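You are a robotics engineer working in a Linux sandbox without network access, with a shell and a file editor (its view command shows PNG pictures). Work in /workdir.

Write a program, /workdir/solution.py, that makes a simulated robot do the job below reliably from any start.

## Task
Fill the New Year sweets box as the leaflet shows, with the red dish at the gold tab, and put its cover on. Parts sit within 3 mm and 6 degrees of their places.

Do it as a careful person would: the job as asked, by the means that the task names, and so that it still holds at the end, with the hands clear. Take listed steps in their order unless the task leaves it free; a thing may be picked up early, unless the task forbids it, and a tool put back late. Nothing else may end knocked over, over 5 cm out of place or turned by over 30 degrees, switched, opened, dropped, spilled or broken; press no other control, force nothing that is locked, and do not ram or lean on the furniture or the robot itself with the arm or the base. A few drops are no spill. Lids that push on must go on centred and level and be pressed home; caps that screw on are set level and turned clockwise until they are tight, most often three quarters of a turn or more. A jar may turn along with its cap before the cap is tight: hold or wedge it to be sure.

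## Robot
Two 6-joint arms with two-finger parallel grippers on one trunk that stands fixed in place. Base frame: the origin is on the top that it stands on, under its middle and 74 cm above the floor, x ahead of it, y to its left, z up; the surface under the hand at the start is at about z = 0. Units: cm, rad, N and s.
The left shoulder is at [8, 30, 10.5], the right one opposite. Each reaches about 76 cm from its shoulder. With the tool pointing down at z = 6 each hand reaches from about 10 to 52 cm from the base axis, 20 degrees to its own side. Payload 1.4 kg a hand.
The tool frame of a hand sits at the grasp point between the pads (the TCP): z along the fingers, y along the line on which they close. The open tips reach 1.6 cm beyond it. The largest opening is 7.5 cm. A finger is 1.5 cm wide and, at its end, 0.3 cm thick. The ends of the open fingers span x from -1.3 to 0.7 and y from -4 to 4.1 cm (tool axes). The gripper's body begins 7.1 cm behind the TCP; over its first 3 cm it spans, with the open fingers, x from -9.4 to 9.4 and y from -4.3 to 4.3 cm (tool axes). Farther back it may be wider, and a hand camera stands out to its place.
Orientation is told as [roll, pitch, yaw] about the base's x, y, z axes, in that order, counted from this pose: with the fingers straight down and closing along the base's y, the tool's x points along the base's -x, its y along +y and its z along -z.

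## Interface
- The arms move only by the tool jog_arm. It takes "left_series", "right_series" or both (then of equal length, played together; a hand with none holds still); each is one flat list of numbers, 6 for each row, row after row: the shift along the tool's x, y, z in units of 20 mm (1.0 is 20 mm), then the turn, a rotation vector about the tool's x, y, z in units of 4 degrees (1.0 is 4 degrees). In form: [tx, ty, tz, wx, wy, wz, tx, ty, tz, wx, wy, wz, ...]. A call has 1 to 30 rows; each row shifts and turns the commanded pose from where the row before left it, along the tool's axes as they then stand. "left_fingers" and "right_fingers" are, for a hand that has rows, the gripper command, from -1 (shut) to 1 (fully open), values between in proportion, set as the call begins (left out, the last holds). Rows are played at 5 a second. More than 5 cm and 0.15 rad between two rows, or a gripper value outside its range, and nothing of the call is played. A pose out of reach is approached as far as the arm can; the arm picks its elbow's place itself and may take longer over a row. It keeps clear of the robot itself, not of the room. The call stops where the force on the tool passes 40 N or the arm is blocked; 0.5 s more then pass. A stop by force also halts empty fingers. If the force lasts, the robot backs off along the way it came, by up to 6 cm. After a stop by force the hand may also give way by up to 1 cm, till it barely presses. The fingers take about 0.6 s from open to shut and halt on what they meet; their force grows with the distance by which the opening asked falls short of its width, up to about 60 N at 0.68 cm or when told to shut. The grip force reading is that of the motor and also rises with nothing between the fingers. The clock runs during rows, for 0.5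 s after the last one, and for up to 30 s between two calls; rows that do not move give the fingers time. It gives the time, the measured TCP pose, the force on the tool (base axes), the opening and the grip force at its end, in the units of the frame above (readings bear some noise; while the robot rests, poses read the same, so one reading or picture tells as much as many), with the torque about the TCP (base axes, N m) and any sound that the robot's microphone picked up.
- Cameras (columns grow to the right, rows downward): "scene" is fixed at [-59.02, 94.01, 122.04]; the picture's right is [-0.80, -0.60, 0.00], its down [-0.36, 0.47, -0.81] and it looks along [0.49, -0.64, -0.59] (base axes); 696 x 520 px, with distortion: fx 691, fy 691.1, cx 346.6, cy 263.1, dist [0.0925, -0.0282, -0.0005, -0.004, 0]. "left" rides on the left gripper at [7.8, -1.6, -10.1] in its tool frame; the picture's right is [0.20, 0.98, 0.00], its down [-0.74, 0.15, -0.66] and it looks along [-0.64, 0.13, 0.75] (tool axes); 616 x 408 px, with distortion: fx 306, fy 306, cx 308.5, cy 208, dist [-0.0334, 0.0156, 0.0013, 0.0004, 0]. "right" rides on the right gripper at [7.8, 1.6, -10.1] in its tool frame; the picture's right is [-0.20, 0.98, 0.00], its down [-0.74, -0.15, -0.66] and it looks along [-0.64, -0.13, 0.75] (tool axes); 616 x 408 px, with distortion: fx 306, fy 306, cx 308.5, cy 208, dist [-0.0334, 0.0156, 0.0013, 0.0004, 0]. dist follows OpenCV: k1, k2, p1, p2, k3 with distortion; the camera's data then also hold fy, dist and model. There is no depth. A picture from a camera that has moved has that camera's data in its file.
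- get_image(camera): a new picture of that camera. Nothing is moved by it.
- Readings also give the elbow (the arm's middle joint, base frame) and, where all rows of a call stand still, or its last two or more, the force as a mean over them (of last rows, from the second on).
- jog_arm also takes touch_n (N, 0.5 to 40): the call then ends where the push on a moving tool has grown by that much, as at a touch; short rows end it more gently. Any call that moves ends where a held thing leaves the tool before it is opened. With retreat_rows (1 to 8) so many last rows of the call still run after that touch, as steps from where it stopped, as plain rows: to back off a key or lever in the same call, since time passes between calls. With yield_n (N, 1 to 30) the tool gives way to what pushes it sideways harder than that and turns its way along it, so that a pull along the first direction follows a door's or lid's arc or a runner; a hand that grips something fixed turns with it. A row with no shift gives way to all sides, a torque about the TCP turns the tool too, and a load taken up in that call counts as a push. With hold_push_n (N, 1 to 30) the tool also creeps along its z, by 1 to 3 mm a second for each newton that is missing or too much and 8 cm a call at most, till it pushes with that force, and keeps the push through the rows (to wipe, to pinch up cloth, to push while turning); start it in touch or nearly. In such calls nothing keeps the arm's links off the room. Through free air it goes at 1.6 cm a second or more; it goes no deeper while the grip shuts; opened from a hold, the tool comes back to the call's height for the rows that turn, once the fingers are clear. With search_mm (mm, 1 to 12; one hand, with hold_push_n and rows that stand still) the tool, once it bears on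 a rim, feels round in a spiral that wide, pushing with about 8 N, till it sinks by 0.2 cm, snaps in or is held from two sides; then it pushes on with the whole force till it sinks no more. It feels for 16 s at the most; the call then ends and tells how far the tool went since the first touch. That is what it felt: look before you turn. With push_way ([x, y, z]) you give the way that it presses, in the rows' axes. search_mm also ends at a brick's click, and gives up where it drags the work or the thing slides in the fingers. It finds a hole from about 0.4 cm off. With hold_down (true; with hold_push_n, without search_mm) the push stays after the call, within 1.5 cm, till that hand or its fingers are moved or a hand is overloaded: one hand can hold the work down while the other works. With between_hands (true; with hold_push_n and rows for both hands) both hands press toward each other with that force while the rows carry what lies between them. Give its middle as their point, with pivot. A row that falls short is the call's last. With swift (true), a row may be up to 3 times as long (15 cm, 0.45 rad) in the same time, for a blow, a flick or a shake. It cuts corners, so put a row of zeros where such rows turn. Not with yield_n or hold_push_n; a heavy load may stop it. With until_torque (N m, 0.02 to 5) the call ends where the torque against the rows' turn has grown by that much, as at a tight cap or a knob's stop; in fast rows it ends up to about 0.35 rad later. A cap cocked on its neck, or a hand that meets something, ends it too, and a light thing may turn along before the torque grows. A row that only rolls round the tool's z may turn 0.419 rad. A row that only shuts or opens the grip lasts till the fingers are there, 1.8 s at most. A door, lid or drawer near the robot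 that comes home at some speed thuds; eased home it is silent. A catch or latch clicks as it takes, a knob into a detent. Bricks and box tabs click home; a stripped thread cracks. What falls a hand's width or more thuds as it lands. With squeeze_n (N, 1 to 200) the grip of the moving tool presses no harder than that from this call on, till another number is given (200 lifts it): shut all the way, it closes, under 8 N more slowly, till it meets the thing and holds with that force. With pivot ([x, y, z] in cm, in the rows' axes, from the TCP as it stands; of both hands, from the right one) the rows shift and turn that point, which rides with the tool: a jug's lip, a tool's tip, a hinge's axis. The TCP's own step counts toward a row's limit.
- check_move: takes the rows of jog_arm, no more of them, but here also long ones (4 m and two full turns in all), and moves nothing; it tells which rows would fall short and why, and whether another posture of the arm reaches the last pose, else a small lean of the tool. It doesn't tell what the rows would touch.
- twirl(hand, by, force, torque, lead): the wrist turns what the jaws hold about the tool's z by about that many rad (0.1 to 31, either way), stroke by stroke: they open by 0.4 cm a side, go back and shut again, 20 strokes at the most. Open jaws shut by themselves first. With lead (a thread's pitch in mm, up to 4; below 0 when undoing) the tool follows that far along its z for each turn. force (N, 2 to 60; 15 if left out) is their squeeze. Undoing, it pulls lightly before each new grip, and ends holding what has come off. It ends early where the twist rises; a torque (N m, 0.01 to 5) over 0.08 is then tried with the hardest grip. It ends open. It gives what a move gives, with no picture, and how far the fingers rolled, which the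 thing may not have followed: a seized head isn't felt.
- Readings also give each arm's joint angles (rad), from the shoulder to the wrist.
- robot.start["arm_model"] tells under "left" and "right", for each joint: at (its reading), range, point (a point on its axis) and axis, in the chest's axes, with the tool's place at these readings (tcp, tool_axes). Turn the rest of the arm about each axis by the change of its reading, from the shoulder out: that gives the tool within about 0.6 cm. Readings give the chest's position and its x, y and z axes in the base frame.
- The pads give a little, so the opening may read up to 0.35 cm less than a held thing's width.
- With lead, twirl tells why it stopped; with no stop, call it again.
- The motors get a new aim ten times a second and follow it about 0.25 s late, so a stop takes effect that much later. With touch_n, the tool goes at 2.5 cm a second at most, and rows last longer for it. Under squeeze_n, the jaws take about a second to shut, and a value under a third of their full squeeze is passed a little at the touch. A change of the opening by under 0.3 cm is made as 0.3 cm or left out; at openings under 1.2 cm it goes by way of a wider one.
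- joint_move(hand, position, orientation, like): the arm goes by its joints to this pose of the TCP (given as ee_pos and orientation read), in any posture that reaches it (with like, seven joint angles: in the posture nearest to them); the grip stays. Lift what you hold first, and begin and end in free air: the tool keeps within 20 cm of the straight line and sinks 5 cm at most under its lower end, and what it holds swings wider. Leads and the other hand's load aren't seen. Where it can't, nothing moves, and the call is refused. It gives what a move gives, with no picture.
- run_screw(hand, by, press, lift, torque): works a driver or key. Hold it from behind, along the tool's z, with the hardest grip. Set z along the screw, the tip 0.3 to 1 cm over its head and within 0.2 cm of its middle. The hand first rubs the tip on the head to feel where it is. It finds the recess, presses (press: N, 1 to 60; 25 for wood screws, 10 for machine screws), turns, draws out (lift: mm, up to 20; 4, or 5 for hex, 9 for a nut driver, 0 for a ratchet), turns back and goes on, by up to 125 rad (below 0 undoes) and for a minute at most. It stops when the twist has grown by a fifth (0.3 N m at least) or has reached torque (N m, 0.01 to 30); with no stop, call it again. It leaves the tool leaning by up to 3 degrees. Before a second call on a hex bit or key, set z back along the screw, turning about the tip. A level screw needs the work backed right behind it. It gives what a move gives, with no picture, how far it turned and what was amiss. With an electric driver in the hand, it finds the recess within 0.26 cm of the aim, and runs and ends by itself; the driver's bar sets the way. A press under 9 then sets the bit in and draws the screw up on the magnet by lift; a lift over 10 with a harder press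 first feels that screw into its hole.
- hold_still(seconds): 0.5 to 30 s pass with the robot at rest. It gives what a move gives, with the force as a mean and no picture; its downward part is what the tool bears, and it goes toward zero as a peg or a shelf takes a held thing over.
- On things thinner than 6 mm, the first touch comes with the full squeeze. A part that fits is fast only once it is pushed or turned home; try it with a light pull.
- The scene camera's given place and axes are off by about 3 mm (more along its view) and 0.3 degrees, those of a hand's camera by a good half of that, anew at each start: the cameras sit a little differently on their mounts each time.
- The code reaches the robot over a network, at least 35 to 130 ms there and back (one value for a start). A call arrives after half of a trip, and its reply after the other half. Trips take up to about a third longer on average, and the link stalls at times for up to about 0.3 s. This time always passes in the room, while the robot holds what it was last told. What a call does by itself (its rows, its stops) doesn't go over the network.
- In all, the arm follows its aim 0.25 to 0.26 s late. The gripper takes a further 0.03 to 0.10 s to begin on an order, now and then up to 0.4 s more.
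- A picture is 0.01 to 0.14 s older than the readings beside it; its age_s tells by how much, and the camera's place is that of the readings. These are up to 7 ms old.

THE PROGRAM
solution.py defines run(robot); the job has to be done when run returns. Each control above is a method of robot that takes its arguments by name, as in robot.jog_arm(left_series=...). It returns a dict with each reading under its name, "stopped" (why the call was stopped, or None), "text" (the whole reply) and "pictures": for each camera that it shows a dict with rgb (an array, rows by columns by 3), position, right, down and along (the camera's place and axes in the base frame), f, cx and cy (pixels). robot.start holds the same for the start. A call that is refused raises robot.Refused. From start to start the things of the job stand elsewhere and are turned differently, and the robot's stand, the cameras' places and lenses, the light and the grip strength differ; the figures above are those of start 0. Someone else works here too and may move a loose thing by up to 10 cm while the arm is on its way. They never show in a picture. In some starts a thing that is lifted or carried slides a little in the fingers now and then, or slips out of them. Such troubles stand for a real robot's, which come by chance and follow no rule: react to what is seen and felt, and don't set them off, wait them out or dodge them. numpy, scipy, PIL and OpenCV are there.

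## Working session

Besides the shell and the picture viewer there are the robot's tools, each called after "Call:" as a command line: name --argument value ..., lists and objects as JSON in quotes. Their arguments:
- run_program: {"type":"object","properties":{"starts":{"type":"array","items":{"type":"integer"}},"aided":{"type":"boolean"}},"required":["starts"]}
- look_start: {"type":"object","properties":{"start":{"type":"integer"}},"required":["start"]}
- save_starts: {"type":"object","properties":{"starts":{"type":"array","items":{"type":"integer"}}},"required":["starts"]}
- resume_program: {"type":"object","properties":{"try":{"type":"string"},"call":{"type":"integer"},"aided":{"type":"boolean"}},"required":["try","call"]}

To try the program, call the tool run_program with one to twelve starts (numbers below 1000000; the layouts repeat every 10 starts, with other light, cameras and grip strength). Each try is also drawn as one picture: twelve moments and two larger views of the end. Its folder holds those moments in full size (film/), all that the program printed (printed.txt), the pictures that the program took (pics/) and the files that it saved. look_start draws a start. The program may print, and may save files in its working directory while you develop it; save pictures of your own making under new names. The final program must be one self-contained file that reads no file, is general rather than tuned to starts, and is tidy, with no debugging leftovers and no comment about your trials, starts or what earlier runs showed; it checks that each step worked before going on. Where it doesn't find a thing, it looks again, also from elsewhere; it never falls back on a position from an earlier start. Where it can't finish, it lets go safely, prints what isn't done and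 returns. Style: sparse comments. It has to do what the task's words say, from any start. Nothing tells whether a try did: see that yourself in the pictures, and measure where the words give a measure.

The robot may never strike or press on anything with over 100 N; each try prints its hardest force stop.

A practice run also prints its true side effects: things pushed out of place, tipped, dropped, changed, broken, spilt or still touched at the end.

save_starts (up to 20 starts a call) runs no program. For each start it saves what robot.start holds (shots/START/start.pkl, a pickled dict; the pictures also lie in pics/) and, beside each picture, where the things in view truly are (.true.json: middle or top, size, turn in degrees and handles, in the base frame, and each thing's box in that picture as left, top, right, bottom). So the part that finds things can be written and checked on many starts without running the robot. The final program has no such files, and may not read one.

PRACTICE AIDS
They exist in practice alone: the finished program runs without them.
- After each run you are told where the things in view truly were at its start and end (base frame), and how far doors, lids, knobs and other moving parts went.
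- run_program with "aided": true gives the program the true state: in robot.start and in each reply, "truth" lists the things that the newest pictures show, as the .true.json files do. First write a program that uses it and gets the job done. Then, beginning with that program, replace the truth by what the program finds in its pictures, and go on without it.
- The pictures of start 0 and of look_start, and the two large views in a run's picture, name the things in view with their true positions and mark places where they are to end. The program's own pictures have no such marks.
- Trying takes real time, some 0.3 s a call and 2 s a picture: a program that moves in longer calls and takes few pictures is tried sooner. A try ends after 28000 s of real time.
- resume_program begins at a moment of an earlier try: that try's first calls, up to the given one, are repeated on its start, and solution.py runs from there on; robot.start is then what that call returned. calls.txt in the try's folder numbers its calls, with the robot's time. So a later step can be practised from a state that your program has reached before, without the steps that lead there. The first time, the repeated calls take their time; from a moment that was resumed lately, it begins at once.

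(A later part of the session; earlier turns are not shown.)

Call:
run_program --starts '[2]' --aided true

```text
start 2: the program ran to its end; ended at 52 s after 68 calls; force stops 0; side effects: none; picture: runs/006_start2/film.png
truly, at the start (base frame, cm): lacquer sweets box middle [26.2, -24.2, 1.5], turned -90.0 degrees; ginger dish middle [28.9, -62.8, 1.6], turned 76.0 degrees; lotus seed dish middle [51.2, -55.6, 1.6], turned -16.0 degrees; coconut dish middle [7.1, -50.7, 1.6], turned -115.0 degrees; melon seed dish middle [55.6, -70.9, 1.6], turned -70.0 degrees; kumquat dish middle [7.1, -65.7, 1.6], turned -98.0 degrees; winter melon dish middle [35.3, -45.7, 1.6], turned -80.0 degrees; peanut dish middle [48.9, -14.8, 2.5], turned -88.0 degrees; sweets box cover middle [35.3, 10.8, 4.2], turned 175.0 degrees
truly, at the end (base frame, cm): lacquer sweets box middle [26.2, -24.2, 1.5], turned -90.0 degrees; ginger dish middle [28.9, -62.8, 1.6], turned 76.0 degrees; lotus seed dish middle [51.2, -55.6, 1.6], turned -16.0 degrees; coconut dish middle [7.1, -50.7, 1.6], turned -115.0 degrees; melon seed dish middle [55.6, -70.9, 1.6], turned -70.0 degrees; kumquat dish middle [7.1, -65.7, 1.6], turned -98.0 degrees; winter melon dish middle [35.3, -45.7, 1.6], turned -80.0 degrees; peanut dish middle [48.9, -14.8, 2.5], turned -88.0 degrees; sweets box cover middle [35.3, 10.8, 4.2], turned 175.0 degrees; leaflet middle [65.9, -25.0, 13.3], turned -90.0 degrees
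t's body; short by 1.0 cm and 0.0 rad; no clear posture reaches the last pose from here)
CHK 80 0 9 right hand would fall short: row 20, 21, 22, 23, 24, 25, 26 (row 20: the arm would meet the robot's body; short by 0.5 cm and 0.0 rad; no clear posture reaches the last pose from here)
CHK 80 20 3.3 right hand would fall short: row 18, 19, 20, 21, 22, 23, 24, 25, 26 (row 18: the arm would meet the robot's body; short by 0.6 cm and 0.0 rad; no clear posture reaches the last pose from here)
CHK 80 20 9 right hand would fall short: row 18, 19, 20, 21, 22, 23, 24, 25, 26 (row 18: the arm would meet the robot's body; short by 1.2 cm and 0.0 rad; no clear posture reaches the last pose from here)
CHK 80 40 3.3 right hand would fall short: row 16, 17, 18, 19, 20, 21, 22, 23, 24, 25, 26 (row 16: the arm would meet the robot's body; short by 0.9 cm and 0.0 rad; no clear posture reaches the last pose from here)
CHK 80 40 9 right hand would fall short: row 17, 18, 19, 20, 21, 22, 23, 24, 25, 26 (row 17: the arm would meet the robot's body; short by 1.1 cm and 0.0 rad; no clear posture reaches the last pose from here)
right at [  30.0  -30.0    8.0] err [   0.2   -0.0    0.0] [  -0.1   -0.1   -0.6] f [0.9, -0.3, -0.8] minz 8.0
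CHK 115 0 3.3 right hand would fall short: row 18, 19, 20, 21, 22, 23, 24, 25, 26 (row 18: the arm would meet the robot's body; short by 0.6 cm and 0.0 rad; no clear posture reaches the last pose from here)
CHK 115 0 9 right hand would fall short: row 20, 21, 22, 23, 24, 25, 26 (row 20: the arm would meet the robot's body; short by 1.1 cm and 0.0 rad; no clear posture reaches the last pose from here)
CHK 115 20 3.3 right hand would fall short: row 17, 18, 19, 20, 21, 22, 23, 24, 25, 26 (row 17: the arm would meet the robot's body; short by 0.6 cm and 0.0 rad; no clear posture reaches the last pose from here)
CHK 115 20 9 right hand would fall short: row 17, 18, 19, 20, 21, 22, 23, 24, 25, 26 (row 17: the arm would meet the robot's body; short by 0.7 cm and 0.0 rad; no clear posture reaches the last pose from here)
CHK 115 40 3.3 right hand would fall short: row 13, 14, 15, 16, 17, 18, 19, 20, 21, 22, 23, 24, 25, 26 (row 13: the arm would meet the robot's body; short by 0.4 cm and 0.0 rad; no clear posture reaches the last pose from here)
CHK 115 40 9 right hand would fall short: row 16, 17, 18, 19, 20, 21, 22, 23, 24, 25, 26 (row 16: the arm would meet the robot's body; short by 1.1 cm and 0.0 rad; no clear posture reaches the last pose from here)
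```

```bash
cd /workdir; cut -c1-330 runs/006_start2/printed.txt | head -52
```

```text
right at [  28.0  -26.0   12.0] err [   0.2   -0.2   -0.1] [   0.2    0.2   -0.0] f [1.1, -0.3, 0.3] minz 12.0
right at [  28.0  -22.0    8.0] err [   0.1   -0.1    0.3] [   0.3   -0.4   -0.7] f [0.2, -0.4, 0.3] minz 8.0
0 [   0.0    0.0    0.0    0.0    0.0    0.0] [  -4.9   -7.5   -6.1    3.9   -1.7    4.4] [0.7, -0.5, 0.5] 6.5
5 [   2.5    5.0   -5.0    3.5    2.5    3.5] [  -7.2  -12.8   -0.8    0.4   -4.2    1.1] [-0.5, -1.3, 0.7] 7.5
10 [   5.0   10.0  -10.0    7.0    5.0    7.0] [  -4.7   -9.2    5.8   -3.8   -2.8   -3.4] [-0.1, -0.3, -0.2] 8.5
15 [   7.5   15.0  -15.0   10.5    7.5   10.5] [  -6.9  -14.1   10.6   -7.3   -5.3   -6.6] [-0.9, -0.4, 0.4] 9.5
20 [  10.0   20.0  -20.0   14.0   10.0   14.0] [  -3.5   -4.0   11.2   -3.4   -4.2   -5.1] [-0.3, 0.0, 0.1] 10.5
25 [  12.5   25.0  -25.0   17.5   12.5   17.5] [  -6.1   -8.7   15.8   -6.9   -6.7   -8.7] [-0.2, 0.0, -0.1] 11.5
30 [  15.0   30.0  -30.0   21.0   15.0   21.0] [  -7.3   -5.1    7.3   -1.3   -6.5  -10.8] [-0.6, -0.7, -0.6] 12.5
35 [  17.5   35.0  -35.0   24.5   17.5   24.5] [  -9.6   -9.6   11.4   -4.3   -9.0  -14.1] [0.2, -0.8, -0.3] 13.5
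40 [  20.0   40.0  -40.0   28.0   20.0   28.0] [  -6.6   -7.4    9.2   -4.0   -8.2   -7.1] [-0.7, 0.0, -0.4] 14.6
40 [  20.0   40.0  -40.0   28.0   20.0   28.0] [  -7.0   -7.3    9.0   -3.5   -9.0   -7.5] [-0.6, -1.0, -1.0] 15.6
35 [  17.5   35.0  -35.0   24.5   17.5   24.5] [  -3.8   -2.3    4.0   -0.5   -5.7   -3.3] [-1.3, -1.0, -0.9] 16.6
30 [  15.0   30.0  -30.0   21.0   15.0   21.0] [  -1.3    2.7   -1.0    3.0   -3.2    0.2] [-0.4, -0.3, -0.2] 17.6
25 [  12.5   25.0  -25.0   17.5   12.5   17.5] [  -3.0    5.7   -3.1    2.2   -2.9    3.5] [1.0, 0.5, -0.5] 18.6
20 [  10.0   20.0  -20.0   14.0   10.0   14.0] [  -1.4    9.7   -5.3    4.7    0.3    0.1] [0.5, 0.7, 0.6] 19.6
15 [   7.5   15.0  -15.0   10.5    7.5   10.5] [   2.5   11.4   -9.3    7.7    3.4    4.9] [-0.1, 0.5, -0.2] 20.7
10 [   5.0   10.0  -10.0    7.0    5.0    7.0] [   2.7   11.4   -7.4    6.6    3.0    3.1] [1.8, 0.8, 0.4] 21.7
5 [   2.5    5.0   -5.0    3.5    2.5    3.5] [   4.6   16.9  -12.1   10.3    3.8    6.0] [1.2, 0.6, 0.4] 22.7
0 [   0.0    0.0    0.0    0.0    0.0    0.0] [   2.4   10.9   -6.6    5.4    1.7    3.7] [0.6, 1.3, 0.3] 23.7
-5 [  -2.5   -5.0    5.0   -3.5   -2.5   -3.5] [   4.7   15.4  -11.1    8.9    4.2    7.0] [-0.5, -0.1, 0.1] 24.7
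-10 [  -5.0  -10.0   10.0   -7.0   -5.0   -7.0] [   3.9    9.3   -5.3    4.1    3.3    1.2] [0.5, 0.6, 0.2] 25.7
-15 [  -7.5  -15.0   15.0  -10.5   -7.5  -10.5] [   6.4   14.3  -10.3    7.6    5.8    4.7] [1.6, 0.3, 0.4] 26.7
-20 [ -10.0  -20.0   20.0  -14.0  -10.0  -14.0] [   3.8    9.2   -5.6    4.6    6.0    4.1] [0.6, 0.6, 0.1] 27.7
-25 [ -12.5  -25.0   25.0  -17.5  -12.5  -17.5] [   6.3   14.3  -10.2    7.7    8.5    7.6] [0.3, 0.7, 0.4] 28.8
-30 [ -15.0  -30.0   30.0  -21.0  -15.0  -21.0] [   8.9   15.5  -11.8   11.6   11.0   11.2] [1.2, 0.6, -0.6] 29.8
-35 [ -17.5  -35.0   35.0  -24.5  -17.5  -24.5] [   5.1   11.4   -8.5    6.9    7.2    5.5] [-0.3, 1.9, 0.3] 31.0
-40 [ -20.0  -40.0   40.0  -28.0  -20.0  -28.0] [   7.8   16.0  -13.2   10.4    9.7    9.2] [0.7, 1.3, 1.0] 32.0
-40 [ -20.0  -40.0   40.0  -28.0  -20.0  -28.0] [   7.8   16.0  -13.2   10.4    9.7    9.2] [0.2, -0.2, -0.6] 33.0
-35 [ -17.5  -35.0   35.0  -24.5  -17.5  -24.5] [   5.0   10.9   -7.7    6.5    7.2    5.3] [0.6, 1.2, 0.2] 34.0
-30 [ -15.0  -30.0   30.0  -21.0  -15.0  -21.0] [   2.5    5.9   -2.7    3.0    4.7    1.8] [0.6, 1.5, 0.2] 35.0
-25 [ -12.5  -25.0   25.0  -17.5  -12.5  -17.5] [   1.2    2.3    1.3    0.8    3.3   -0.4] [-0.3, 0.5, -0.1] 36.0
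-20 [ -10.0  -20.0   20.0  -14.0  -10.0  -14.0] [  -1.3   -2.7    6.3   -2.7    0.8   -3.9] [0.1, -0.6, -0.8] 37.1
-15 [  -7.5  -15.0   15.0  -10.5   -7.5  -10.5] [  -4.4   -8.7   12.0   -7.5   -2.8   -8.0] [-0.9, -0.3, -0.8] 38.1
-10 [  -5.0  -10.0   10.0   -7.0   -5.0   -7.0] [  -3.3   -6.7   11.1   -5.5   -4.4  -12.0] [-0.3, -1.4, 0.0] 39.1
-5 [  -2.5   -5.0    5.0   -3.5   -2.5   -3.5] [  -5.6   -2.7    7.5   -3.1   -3.6   -8.3] [-1.0, -0.1, -0.3] 40.1
0 [   0.0    0.0    0.0    0.0    0.0    0.0] [  -8.1   -7.8   12.2   -6.2   -6.1  -11.8] [-0.9, 0.1, 0.4] 41.1
dict_keys(['stopped', 'text', 'right hand would fall short', 'truth', 'pictures']) right hand would fall short: row 1 (row 1: the arm would meet the robot's body; short by 5.5 cm and 0.332 rad; no clear posture reaches the last pose from here; it does with the tool turned by [-0.436, 0.297, 0.0] rad about the base axes)
dict_keys(['stopped', 'text', 'every row is in reach', 'truth', 'pictures']) every row is in reach
right at [  30.0  -30.0    8.0] err [  -0.2    0.1   -0.1] [  -0.1   -0.0    0.7] f [-0.9, -0.8, -0.6] minz 8.0
right at [  30.0  -30.0    8.0] err [  -0.2    0.0   -0.1] [  -0.1   -0.0    0.5] f [-0.5, 0.0, -0.2] minz 8.0
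CHK 0 0 3.3 right hand would fall short: row 16, 17, 18, 19, 20, 21, 22, 23, 24, 25, 26 (row 16: the arm would meet the robot's body; short by 1.0 cm and 0.0 rad; no clear posture reaches the last pose from here)
CHK 0 0 9 right hand would fall short: row 20, 21, 22, 23, 24, 25, 26 (row 20: the arm would meet the robot's body; short by 0.5 cm and 0.0 rad; no clear posture reaches the last pose from here)
CHK 0 20 3.3 right hand would fall short: row 12, 13, 14, 15, 16, 17, 18, 19, 20, 21, 22, 23, 24, 25, 26 (row 12: the arm would meet the robot's body; short by 1.2 cm and 0.0 rad; no clear posture reaches the last pose from here)
CHK 0 20 9 right hand would fall short: row 15, 16, 17, 18, 19, 20, 21, 22, 23, 24, 25, 26 (row 15: the arm would meet the robot's body; short by 1.3 cm and 0.0 rad; no clear posture reaches the last pose from here)
CHK 0 40 3.3 right hand would fall short: row 11, 12, 13, 14, 15, 16, 17, 18, 19, 20, 21, 22, 23, 24, 25, 26 (row 11: the arm would meet the robot's body; short by 0.6 cm and 0.0 rad; no clear posture reaches the last pose from here)
CHK 0 40 9 right hand would fall short: row 10, 11, 12, 13, 14, 15, 16, 17, 18, 19, 20, 21, 22, 23, 24, 25, 26 (row 10: the arm would meet the robot's body; short by 0.9 cm and 0.0 rad; no clear posture reaches the last pose from here)
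right at [  30.0  -30.0    8.0] err [   0.2   -0.1   -0.1] [  -0.1    0.3   -0.7] f [0.5, -0.5, 0.6] minz 8.0
CHK 40 0 3.3 right hand would fall short: row 19, 20, 21, 22, 23, 24, 25, 26 (row 19: the arm would meet the robot's body; short by 1.1 cm and 0.0 rad; no clear posture reaches the last pose from here)
CHK 40 0 9 right hand would fall short: row 22, 23, 24, 25, 26 (row 22: the arm would meet the robot's body; short by 0.8 cm and 0.0 rad; no clear posture reaches the last pose from here)
CHK 40 20 3.3 right hand would fall short: row 14, 15, 16, 17, 18, 19, 20, 21, 22, 23, 24, 25, 26 (row 14: the arm would meet the robot's body; short by 0.4 cm and 0.0 rad; no clear posture reaches the last pose from here)
CHK 40 20 9 right hand would fall short: row 18, 19, 20, 21, 22, 23, 24, 25, 26 (row 18: the arm would meet the robot's body; short by 1.1 cm and 0.0 rad; no clear posture reaches the last pose from here)
```

```bash
cd /workdir && ls -la && cat kin.py && cat mot0.py
```

```text
total 120
drwxr-xr-x  6 agent agent  4096 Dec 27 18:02 .
drwxr-xr-x 22 root  root   4096 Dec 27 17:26 ..
-rw-r--r--  1 agent agent  2397 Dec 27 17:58 ba.py
-rw-r--r--  1 agent agent  1285 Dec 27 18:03 e1.py
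-rw-r--r--  1 agent agent  2427 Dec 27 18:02 fing.py
-rw-r--r--  1 agent agent  2517 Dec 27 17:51 kin.py
-rw-r--r--  1 agent agent   866 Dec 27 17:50 mont.py
-rw-r--r--  1 agent agent  2067 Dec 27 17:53 mot0.py
drwxr-xr-x  2 agent agent  4096 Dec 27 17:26 pics
drwxr-xr-x  7 agent agent  4096 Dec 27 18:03 runs
drwxr-xr-x 22 agent agent  4096 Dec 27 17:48 shots
-rw-r--r--  1 agent agent  5869 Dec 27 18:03 solution.py
drwxr-xr-x  3 agent agent  4096 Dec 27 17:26 start0
-rw-r--r--  1 agent agent   845 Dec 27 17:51 t1.py
-rw-r--r--  1 agent agent  1769 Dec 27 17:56 t2.py
-rw-r--r--  1 agent agent   470 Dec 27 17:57 t3.py
-rw-r--r--  1 agent agent  1252 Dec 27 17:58 t4.py
-rw-r--r--  1 agent agent  1289 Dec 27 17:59 t5.py
-rw-r--r--  1 agent agent   893 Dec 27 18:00 t6.py
-rw-r--r--  1 agent agent  1300 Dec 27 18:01 t7.py
-rw-r--r--  1 agent agent   838 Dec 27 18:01 t8.py
-rw-r--r--  1 agent agent   948 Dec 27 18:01 t9.py
-rw-r--r--  1 agent agent   760 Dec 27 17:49 tab.py
-rw-r--r--  1 agent agent 10877 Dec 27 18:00 vis.py
-rw-r--r--  1 agent agent  1593 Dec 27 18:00 vis0.py
-rw-r--r--  1 agent agent   673 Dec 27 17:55 zoom.py
import numpy as np, pickle
import cv2
from scipy.spatial.transform import Rotation as Rot
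R0=np.diag([-1.,1,-1])
def rot(o): return Rot.from_euler('xyz',o).as_matrix()@R0
def pose(p,R):
    T=np.eye(4);T[:3,:3]=R;T[:3,3]=p;return T
def inv(T): return pose(-T[:3,:3].T@T[:3,3],T[:3,:3].T)
def rv(v): return cv2.Rodrigues(np.asarray(v,float))[0]
def vr(R): return Rot.from_matrix(R).as_rotvec()
def Rz(a): return rv([0,0,a])
def Ry(a): return rv([0,a,0])
def Rx(a): return rv([a,0,0])
def wrap(a): return (a+np.pi)%(2*np.pi)-np.pi
class Kin:
    """Joints: azimuth, shoulder, elbow, wrist pitch, wrist side tilt, roll."""
    def __init__(s,start,side):
        m=start['arm_model'][side]; use=[0,1,3,4,5,6]
        s.at=np.array(m['at'])[use]; s.rng=np.array(m['range'])[use]
        s.pt=np.array(m['point'])[use]+start['chest position']; ax=np.array(m['axis'])[use]
        s.ax=ax/np.linalg.norm(ax,axis=1)[:,None]
        s.T0=pose(np.array(m['tcp'])+start['chest position'],Rot.from_matrix(np.array(m['tool_axes']).T).as_matrix())
        p,a=s.pt,s.ax
        s.W=p[5]+a[5]*((p[4]-p[5])@a[5])
        s.w=(inv(s.T0)@np.r_[s.W,1])[:3]
        s.rad=np.cross(a[1],[0,0,1.])
        s.az=np.arctan2(s.rad[1],s.rad[0])
        pl=lambda v:complex(v[2],v@s.rad)
        s.l=[pl(p[1]-p[0]),pl(p[2]-p[1]),pl(p[3]-p[2]),pl(s.W-p[3])]
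    def fk(s,q,frames=False):
        T=np.eye(4);F=[]
        for d,p,a in zip(np.asarray(q)-s.at,s.pt,s.ax):
            R=rv(a*d);T=T@pose(p-R@p,R);F.append(T)
        return (T@s.T0,F) if frames else T@s.T0
    def ik(s,T,margin=0.0):
        W=T[:3,:3]@s.w+T[:3,3]-s.pt[0]
        turn=np.arctan2(W[1],W[0])-s.az
        D=Rz(-turn)@T[:3,:3]@s.T0[:3,:3].T
        a1,a4,a5=s.ax[1],s.ax[4],s.ax[5]
        z=D@a5
        A,B=a1@a5,a1@np.cross(a4,a5)
        d4=np.arcsin(np.clip(a1@z*np.sign(B),-1,1))-np.arctan(A/B)
        z0=rv(a4*d4)@a5
        pitch=np.angle(complex(z[2],z@s.rad)/complex(z0[2],z0@s.rad))
        d5=vr((rv(a1*pitch)@rv(a4*d4)).T@D)@a5
        v=complex(W[2],np.hypot(W[0],W[1]))-s.l[0]-s.l[3]*np.exp(1j*pitch)
        L1,L2=abs(s.l[1]),abs(s.l[2])
        c=(abs(v)**2-L1*L1-L2*L2)/(2*L1*L2)
        if abs(c)>1: return None
        e=np.arccos(c)
        u=np.angle(v)-np.angle(L1+L2*np.exp(1j*e))
        d1=u-np.angle(s.l[1]); d2=u+e-np.angle(s.l[2])-d1
        q=s.at+[turn*s.ax[0][2],d1,d2,pitch-d1-d2,d4,d5]
        mid=s.rng.mean(1); q=mid+wrap(q-mid)
        if (q<s.rng[:,0]+margin).any() or (q>s.rng[:,1]-margin).any(): return None
        return q
LOG=[]
class Arm:
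    def __init__(s,robot,side):
        s.robot,s.side=robot,side; s.k=Kin(robot.start,side); s.note(robot.start); s.cmd=s.T.copy()
    def note(s,r):
        s.r=r; s.T=pose(r[s.side+'_ee_pos'],rot(r[s.side+'_orientation'])); s.q=np.array(r[s.side+'_joint angles'])[[0,1,3,4,5,6]]
    def rows(s,path,**kw):
        rows=[];c=s.cmd
        for T in path:
            d=inv(c)@T; rows.append(np.r_[d[:3,3]/2,np.degrees(vr(d[:3,:3]))/4]); c=T
        for i in range(0,len(rows),30):
            r=s.robot.jog_arm(**{s.side+'_series':[float(x) for x in np.ravel(rows[i:i+30])]},**kw); s.note(r)
            ex=[k for k in r if 'reach' in k]
            if r['stopped'] or ex:
                print('STOP',r['stopped'],[r[k] for k in ex]); c=s.T.copy(); break
        s.cmd=c
        d=inv(c)@s.T
        LOG.append(dict(kind='move',side=s.side,cmd=c,T=s.T,q=s.q,f=r[s.side+'_wrist_force']))
        return r
    def goto(s,T,step=3.,**kw):
        q1=s.k.ik(T,0.01); q0=s.k.ik(s.cmd)
        if q1 is None: print('no ik',T[:3,3]); return False
        if q0 is None: q0=s.q
        n=1
        while True:
            P=[s.cmd]+[s.k.fk(q0+(q1-q0)*t) for t in np.arange(1,n)/n]+[T]
            D=[inv(a)@b for a,b in zip(P,P[1:])]
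            if max(np.linalg.norm(d[:3,3]) for d in D)<step and max(np.linalg.norm(vr(d[:3,:3])) for d in D)<0.14: break
            n+=1
        s.rows(P[1:]+[T],**kw)
        print(s.side,'at',np.round(T[:3,3],1),'err',np.round(s.T[:3,3]-T[:3,3],2),np.round(np.degrees(vr(s.T[:3,:3]@T[:3,:3].T)),1),'f',s.r[s.side+'_wrist_force'],'minz',round(min(p[2,3] for p in P),1))
        return True
    def snap(s,tag=''):
        r=s.robot.get_image(camera=s.side); p=r['pictures'][s.side]
        LOG.append(dict(kind='pic',side=s.side,pic=p,T=s.T,q=s.q,truth=r.get('truth'),tag=tag,opening=s.r[s.side+'_opening']))
        return p
    def aim(s,p,yaw=0,tilt=0,side=0):
        az=np.arctan2(p[1]-s.k.pt[0][1],p[0]-s.k.pt[0][0])
        return pose(p,Rz(az)@Rx(np.radians(side))@Ry(-np.radians(tilt))@Rz(np.radians(yaw))@R0)
```

```bash
cd /workdir && cat vis0.py && cat vis.py
```

```text
from kin import *
import json
def cam_pose(p): return pose(p['position'],Rot.from_matrix(np.array([p['right'],p['down'],p['along']]).T).as_matrix())
def project(p,X):
    x=X[...,:2]/np.maximum(X[...,2:],1e-3); k1,k2,p1,p2,k3=p['dist']
    r2=np.minimum((x**2).sum(-1),3.); a,b=x[...,0],x[...,1]; g=1+r2*(k1+r2*(k2+r2*k3))
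    return np.stack([p['f']*(a*g+2*p1*a*b+p2*(r2+2*a*a))+p['cx'],p['fy']*(b*g+p1*(r2+2*b*b)+2*p2*a*b)+p['cy']],-1)
def ap(T,P): return P@T[:3,:3].T+T[:3,3]
NAME={'ginger dish':'red','lotus seed dish':'green','coconut dish':'blue','melon seed dish':'yellow','kumquat dish':'white','winter melon dish':'pink','peanut dish':'purple','lacquer sweets box':'box','sweets box cover':'cover'}
def truth_poses(things):
    if isinstance(things,dict): things=things['things']
    out={}
    for o in things:
        n=NAME.get(o['name'])
        if n: out[n]=pose([o['centre'][0],o['centre'][1],o['foot_top_z'][0]],Rz(np.radians(o['yaw']+(-90 if n=='box' else 90))))
        if n=='box': out[n]=out[n]@pose([-.9,0,0],np.eye(3))
    return out
def outline(inset=0,Ro=12.,ri=4.5,g=0.27,n=7):
    c=(Ro+ri)/2; Ro-=inset; ri+=inset; g+=inset
    h=np.radians(30)-np.arcsin(g/Ro); a=np.linspace(-h,h,n)
    w=ri*np.tan(np.radians(30))-g/np.cos(np.radians(30))
    return np.vstack([[ri,-w],np.c_[Ro*np.cos(a),Ro*np.sin(a)],[ri,w]])-[c,0]
def dense(poly,step):
    out=[]
    for a,b in zip(poly,np.roll(poly,-1,0)):
        n=max(1,int(round(np.linalg.norm(b-a)/step))); out+= [a+(b-a)*(i+.5)/n for i in range(n)]
    return np.array(out)
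def z(P,h): return np.c_[P,np.full(len(P),h)]
from vis0 import *
# colour: hue, half width, least saturation
HUES={'red':(4,15,.3),'green':(135,32,.16),'blue':(222,20,.24),'yellow':(43,10,.45),'pink':(-22,20,.14),'purple':(272,24,.2),
      'box':(0,16,.35),'gold':(40,13,.38),'orange':(23,9,.5),'mint':(105,35,.06),'nut':(22,12,.3),'cream':(42,18,.08)}
FILL={'red':'yellow','green':'cream','blue':'white','yellow':'red','white':'orange','pink':'mint','purple':'nut','box':'dark'}
def ramp(x,a,b): return np.clip((x-a)/(b-a),0,1)
def table_colour(rgb):
    x=rgb[::3,::3].reshape(-1,3).astype(float)+1
    u,v=np.log(x[:,0]/x[:,1]),np.log(x[:,2]/x[:,1])
    m=(x[:,1]>90)&(x.max(1)<250)&(u>-.07)&(u<.2)&(v>-.35)&(v<-.04)
    if m.mean()<.03: return np.array([190.,182,153])
    g=np.percentile(x[m,1],65)
    return g*np.exp([np.median(u[m]),0,np.median(v[m])])
def sample(img,uv):
    s=uv.shape[:-1]; uv=uv.reshape(s[0],-1,2).astype(np.float32)
    return cv2.remap(img,uv[...,0],uv[...,1],cv2.INTER_LINEAR,borderMode=cv2.BORDER_REPLICATE).reshape(s+img.shape[2:])
class View:
    def __init__(s,pic,C=None,free=None):
        s.pic=pic; s.C=cam_pose(pic) if C is None else C
        s.img=cv2.GaussianBlur((pic['rgb']/table_colour(pic['rgb'])).astype(np.float32),(0,0),.6)
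        s.hsv=cv2.cvtColor(s.img,cv2.COLOR_RGB2HSV); s.maps={}
        s.free=np.ones(s.img.shape[:2],np.float32) if free is None else free.astype(np.float32)
        s.free[:3]=s.free[-3:]=0; s.free[:,:3]=s.free[:,-3:]=0
    def px(s,X): return project(s.pic,X)
    def map(s,c):
        if c not in s.maps:
            h,sat,val=np.moveaxis(s.hsv,2,0)
            if c=='white': m=ramp(sat,.3,.18)*ramp(val,.45,.7)*(.35+.65*ramp(s.img[...,2]-s.img[...,0],-.02,.04))
            elif c=='dark': m=ramp(val,.6,.4)*ramp(sat,.45,.3)
            else:
                h0,w,lo=HUES[c]
                m=ramp(np.abs((h-h0+180)%360-180),1.25*w,.75*w)*ramp(sat,.7*lo,1.3*lo)*ramp(val,.08,.18)
            s.maps[c]=m.astype(np.float32)
        return s.maps[c]
AWAY,FACING,ALWAYS=-1,1,0
UP=np.array([0,0,1.])
def circle(r,n=48):
    a=np.arange(n)*2*np.pi/n; return r*np.c_[np.cos(a),np.sin(a)]
def edge(poly,h,out,when,colour,top=True,step=.35,closed=True,weight=1.):
    """Samples along a level edge; out is +1 where the side face looks out of the counter-clockwise outline."""
    rows=[]
    for a,b in zip(poly,np.roll(poly,-1,0) if closed else poly[1:]):
        L=np.linalg.norm(b-a); t=np.r_[(b-a)/L,0]; m=out*np.cross(t,UP); n=max(1,round(L/step))
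        for i in range(n): rows.append(np.r_[a+(b-a)*(i+.5)/n,h,t,m,-m if top else UP,when,weight])
    return [(colour,np.array(rows))]
def planes(poly):
    d=np.roll(poly,-1,0)-poly; n=np.c_[d[:,1],-d[:,0]]/np.linalg.norm(d,axis=1)[:,None]
    return n,(n*poly).sum(1)
class Shape:
    def __init__(s,colour,outer,inner,height,edges):
        s.colour,s.outer,s.inner,s.height=colour,outer,inner,height
        s.rows=np.vstack([e for _,e in edges]); s.colours=np.concatenate([[c]*len(e) for c,e in edges])
        s.group=np.concatenate([[i]*len(e) for i,(c,e) in enumerate(edges)])
        s.po,s.pi=planes(outer),planes(inner)
    def hides(s,P,eye,margin=0.):
        d=eye-P; n,c=s.po
        within=(P[:,:2]@n.T-c<-.1).all(1)&(P[:,2]<s.height-.05)&(P[:,2]>-.05)
        top=P+d*((s.height-P[:,2])/np.maximum(d[:,2],1e-6))[:,None]
        walled=(top[:,:2]@s.pi[0].T-s.pi[1]>-.12).any(1)
        gap=np.c_[P[:,:2]@n.T-c,P[:,2]-s.height,-P[:,2]]-margin; rate=np.c_[d[:,:2]@n.T,d[:,2],-d[:,2]]
        t=-gap/np.where(np.abs(rate)<1e-9,1e-9,rate)
        enter=np.where(rate<0,t,0).max(1).clip(0); leave=np.where(rate>=0,t,1).min(1)
        return np.where(within,walled,leave>enter+.01)
def dish_shape(colour,Ro=12.,ri=4.5,g=.27,wall=.3,h=3.2,fill=1.5,n=7,foot=.43):
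    o,i=outline(0,Ro,ri,g,n),outline(wall,Ro,ri,g,n)
    return Shape(colour,o,i,h,edge(o,h,1,AWAY,colour)+edge(o,h,1,FACING,colour,weight=.4)+edge(i,h,-1,AWAY,colour)+edge(i,h,-1,FACING,colour,weight=.6)+edge(o,foot,1,FACING,colour,False,weight=.7)+edge(i,fill,-1,FACING,colour,False,weight=.3))
def box_shape(Rf=13.4,Ro=12.6,Ri=12.205,h=3.,floor=.965,hd=2.155,ro=4.338,ri=4.157,half=.092,hf=1.17,z0=1.06):
    e=edge(circle(Ro,120),h,1,AWAY,'box',step=.7)+edge(circle(Ri,120),h,-1,AWAY,'box',step=.7)+edge(circle(Ri,120),floor,-1,FACING,'box',False,step=.7)+edge(circle(Rf,120),z0,1,FACING,'box',False,step=.7,weight=.15)+edge(circle(Rf,120),hf,1,AWAY,'box',step=.7,weight=.5)
    e+=edge(circle(ro,64),hd,1,AWAY,'gold',step=.5)+edge(circle(ri,64),hd,-1,AWAY,'gold',step=.5)
    for k in range(6):
        R=Rz(np.radians(30+60*k))[:2,:2]
        for sg in(1,-1): e+=edge(np.array([[4.9,sg*half],[11.9,sg*half]])@R.T,hd,-sg,AWAY,'gold',closed=False,step=.5)
    return Shape('box',circle(Ro),circle(Ri),h,e)
def visible(view,shape,T,others=()):
    r=shape.rows; eye=inv(T)[:3,3]; d=eye-r[:,:3]
    face=(r[:,6:9]*d).sum(1)/np.linalg.norm(d,axis=1)
    ok=np.where(r[:,12]==AWAY,face<.03,np.where(r[:,12]==FACING,face>.18,True))
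    X=ap(T,r[:,:3]); ok&=(X[:,2]>2)&(np.abs(X[:,:2]).max(1)<1.2*X[:,2])&~shape.hides(r[:,:3],eye,-.03)
    for o,To in others:
        Ti=inv(To); ok&=~o.hides(ap(Ti,X),Ti[:3,3],.15)
    return np.flatnonzero(ok&(sample(view.free,view.px(X))>.99))
def match(view,shape,T,idx,reach):
    r=shape.rows[idx]; X=ap(T,r[:,:3]); uv=view.px(X)
    t=view.px(X+.02*r[:,3:6]@T[:3,:3].T)-uv; t/=np.linalg.norm(t,axis=1)[:,None]+1e-9
    n=np.c_[t[:,1],-t[:,0]]
    n*=np.where(((view.px(X+.02*r[:,9:12]@T[:3,:3].T)-uv)*n).sum(1)<0,-1,1)[:,None]
    s=np.arange(-reach-1.5,reach+1.6,.5)
    grid=uv[:,None,None]+s[None,:,None,None]*n[:,None,None]+np.array([-1.2,0,1.2])[None,None,:,None]*t[:,None,None]
    col=sample(view.img,grid).mean(2); own=np.zeros(col.shape[:2])
    for c in set(shape.colours[idx]):
        k=shape.colours[idx]==c; own[k]=sample(view.map(c),grid[k]).mean(2)
    lit=own*col.max(2)
    grad=np.linalg.norm(col[:,2:]-col[:,:-2],axis=2)
    g=grad[:,2:-2]; lo,hi=grad[:,1:-3],grad[:,3:-1]
    peak=(g>=lo)&(g>hi)
    free=sample(view.free,grid[:,:,1])
    gain=ramp(lit[:,6:]-lit[:,:-6],0,.1)*own[:,6:]*ramp(g,.015,.08)*peak*(free[:,6:]>.99)*(free[:,:-6]>.99)
    at=s[3:-3]+.25*np.clip((lo-hi)/np.minimum(lo-2*g+hi,-1e-9),-1,1)
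    score=gain*np.exp(-.5*(at/(.6*reach))**2)
    j=score.argmax(1); i=np.arange(len(j))
    return uv+at[i,j][:,None]*n,n,gain[i,j]
def step(T,d): return T@pose(d[:3],rv(d[3:]))
def diff(A,B):
    D=inv(A)@B; return np.r_[D[:3,3],vr(D[:3,:3])]
def fit(view,shape,T,others=(),sigma=(3,3,3,.1,.1,.3),reaches=(12,9,6,4,3,2,2),keep=None):
    """Refines the pose T (camera frame). Returns the pose, the share of edges found and their count."""
    T0=T; info=np.diag(1/np.square(sigma))
    for reach in reaches:
        idx=visible(view,shape,T,others)
        if len(idx)<12: return T0,0.,0
        q,n,gain=match(view,shape,T,idx,reach); P=shape.rows[idx,:3]; w0=gain*shape.rows[idx,13]
        for _ in range(3):
            res=((view.px(ap(T,P))-q)*n).sum(1)
            J=np.stack([((view.px(ap(step(T,e),P))-q)*n).sum(1)-res for e in np.eye(6)*1e-4],1)/1e-4
            w=w0/(1+(res/(.25*reach))**2)**1.5/(.35*reach)**2
            H=J.T@(J*w[:,None])+info
            T=step(T,-np.linalg.solve(H,J.T@(w*res)+info@diff(T0,T)))
    res=((view.px(ap(T,P))-q)*n).sum(1); good=(np.abs(res)<1)&(gain>.2); wt=shape.rows[idx,13]
    if keep is not None: keep.update(idx=idx,q=q,n=n,gain=gain,res=res,H=H)
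    return T,(good*wt).sum()/wt.sum(),int((good*wt).sum())
def stamp(poly,a,res,n,filled):
    K=np.zeros((2*n+1,2*n+1),np.uint8); pts=np.round((poly@Rz(a)[:2,:2].T/res+n)*16).astype(np.int32)
    if filled: cv2.fillPoly(K,[pts],255,cv2.LINE_AA,4)
    else: cv2.polylines(K,[pts],True,255,1,cv2.LINE_AA,4)
    return (K/K.sum()).astype(np.float32)
def search(view,name,centre,span,z0=0.,count=3):
    """Template search over the table; returns (score, pose in the base frame), best first."""
    if name=='box': rim,core,ring,h,res,angles=circle(12.5),circle(8.5),circle(14.8),3.,.7,[0.]
    elif name=='purple': rim,core,ring,h,res,angles=circle(3.85),circle(2.2),circle(4.8),3.2,.35,[0.]
    else: rim,core,ring,h,res,angles=outline(.25),outline(1.9),outline(-.8),3.2,.35,np.radians(np.arange(0,360,8))
    n=int(np.abs(ring).max()*1.2/res)+1
    xs,ys=[c+res*np.arange(-int(s/res)-n,int(s/res)+n+1) for c,s in zip(centre,np.broadcast_to(span,2))]
    G=np.stack(np.meshgrid(xs,ys),-1); Ci=inv(view.C)
    def flat(m,zz):
        X=ap(Ci,np.concatenate([G,np.full(G.shape[:2]+(1,),z0+zz)],-1))
        return sample(m*view.free,view.px(X))*(X[...,2]>2)*(np.abs(X[...,:2]).max(-1)<1.2*X[...,2])
    own=view.map(name); top=flat(own,h)
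    seen=flat(view.free,h)
    A=cv2.GaussianBlur(top,(0,0),.7)+.25*(1-seen); B=flat(view.map(FILL[name]),h-.5)-flat(own,h-.5); O=np.minimum(top,flat(own,0))
    if name=='white': A,B,O=A*.4,B*2,O*.4+1.5*np.minimum(flat(view.map('orange'),h),flat(view.map('orange'),0))
    found=[]
    for a in angles:
        m=lambda img,poly,f: cv2.matchTemplate(img.astype(np.float32),stamp(poly,a,res,n,f),cv2.TM_CCORR)
        S=m(A,rim,0)+.5*m(B,core,1)-m(O,ring,0)
        j,i=np.unravel_index(S.argmax(),S.shape); found.append((float(S[j,i]),xs[i+n],ys[j+n],a))
    out=[]
    for sc,x,y,a in sorted(found,reverse=True):
        if all(abs(wrap(a-b))>.5 or np.hypot(x-u,y-v)>3 for _,u,v,b in out): out.append((sc,x,y,a))
    return [(sc,pose([x,y,z0],Rz(a))) for sc,x,y,a in out[:count]]
def draw(view,items,s=2):
    im=cv2.resize(np.ascontiguousarray(view.pic['rgb'][...,::-1]),None,fx=s,fy=s,interpolation=cv2.INTER_CUBIC)
    for shape,T,k in items:
        if 'idx' not in k: continue
        uv=(view.px(ap(T,shape.rows[k['idx'],:3]))+.5)*s-.5
        for p,g,r in zip(uv,k['gain'],k['res']): cv2.circle(im,tuple(np.round(p*8).astype(int)),8,(0,255,0) if g>.2 and abs(r)<1 else (255,0,255),-1,cv2.LINE_AA,3)
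    return np.ascontiguousarray(im[::-1,::-1])

def round_shape(R=4.,wall=.3,h=3.2,foot=.43,fill=1.5,rk=.7,hk=5.):
    c='purple';o,i=circle(R,72),circle(R-wall,72)
    return Shape(c,circle(R,24),circle(R-wall,24),h,edge(o,h,1,AWAY,c)+edge(o,h,1,FACING,c,weight=.3)+edge(i,h,-1,AWAY,c)+edge(i,h,-1,FACING,c,weight=.4)+edge(o,foot,1,FACING,c,False,weight=.7)+edge(circle(rk,24),hk,1,AWAY,'gold'))
SH={n:dish_shape(n) for n in('red','green','blue','yellow','white','pink')};SH['box']=box_shape();SH['purple']=round_shape()
def locate(view,name,centre,span,keep=None,sigma=(3,3,3,.1,.1,.3)):
    best=(None,0,0)
    for sc,Tw in search(view,name,centre,span,count=5):
        if sc<.35: break
        T=inv(view.C)@Tw; px=view.pic['f']/np.linalg.norm(T[:3,3]);k={}
        T,q,n=fit(view,SH[name],T,sigma=sigma,reaches=np.maximum(px*np.array([1.2,.9,.65,.45,.3,.2,.13,.1]),2),keep=k)
        if q*n>best[1]*best[2]:
            best=(T,q,n)
            if keep is not None: keep.update(k)
    return best
```

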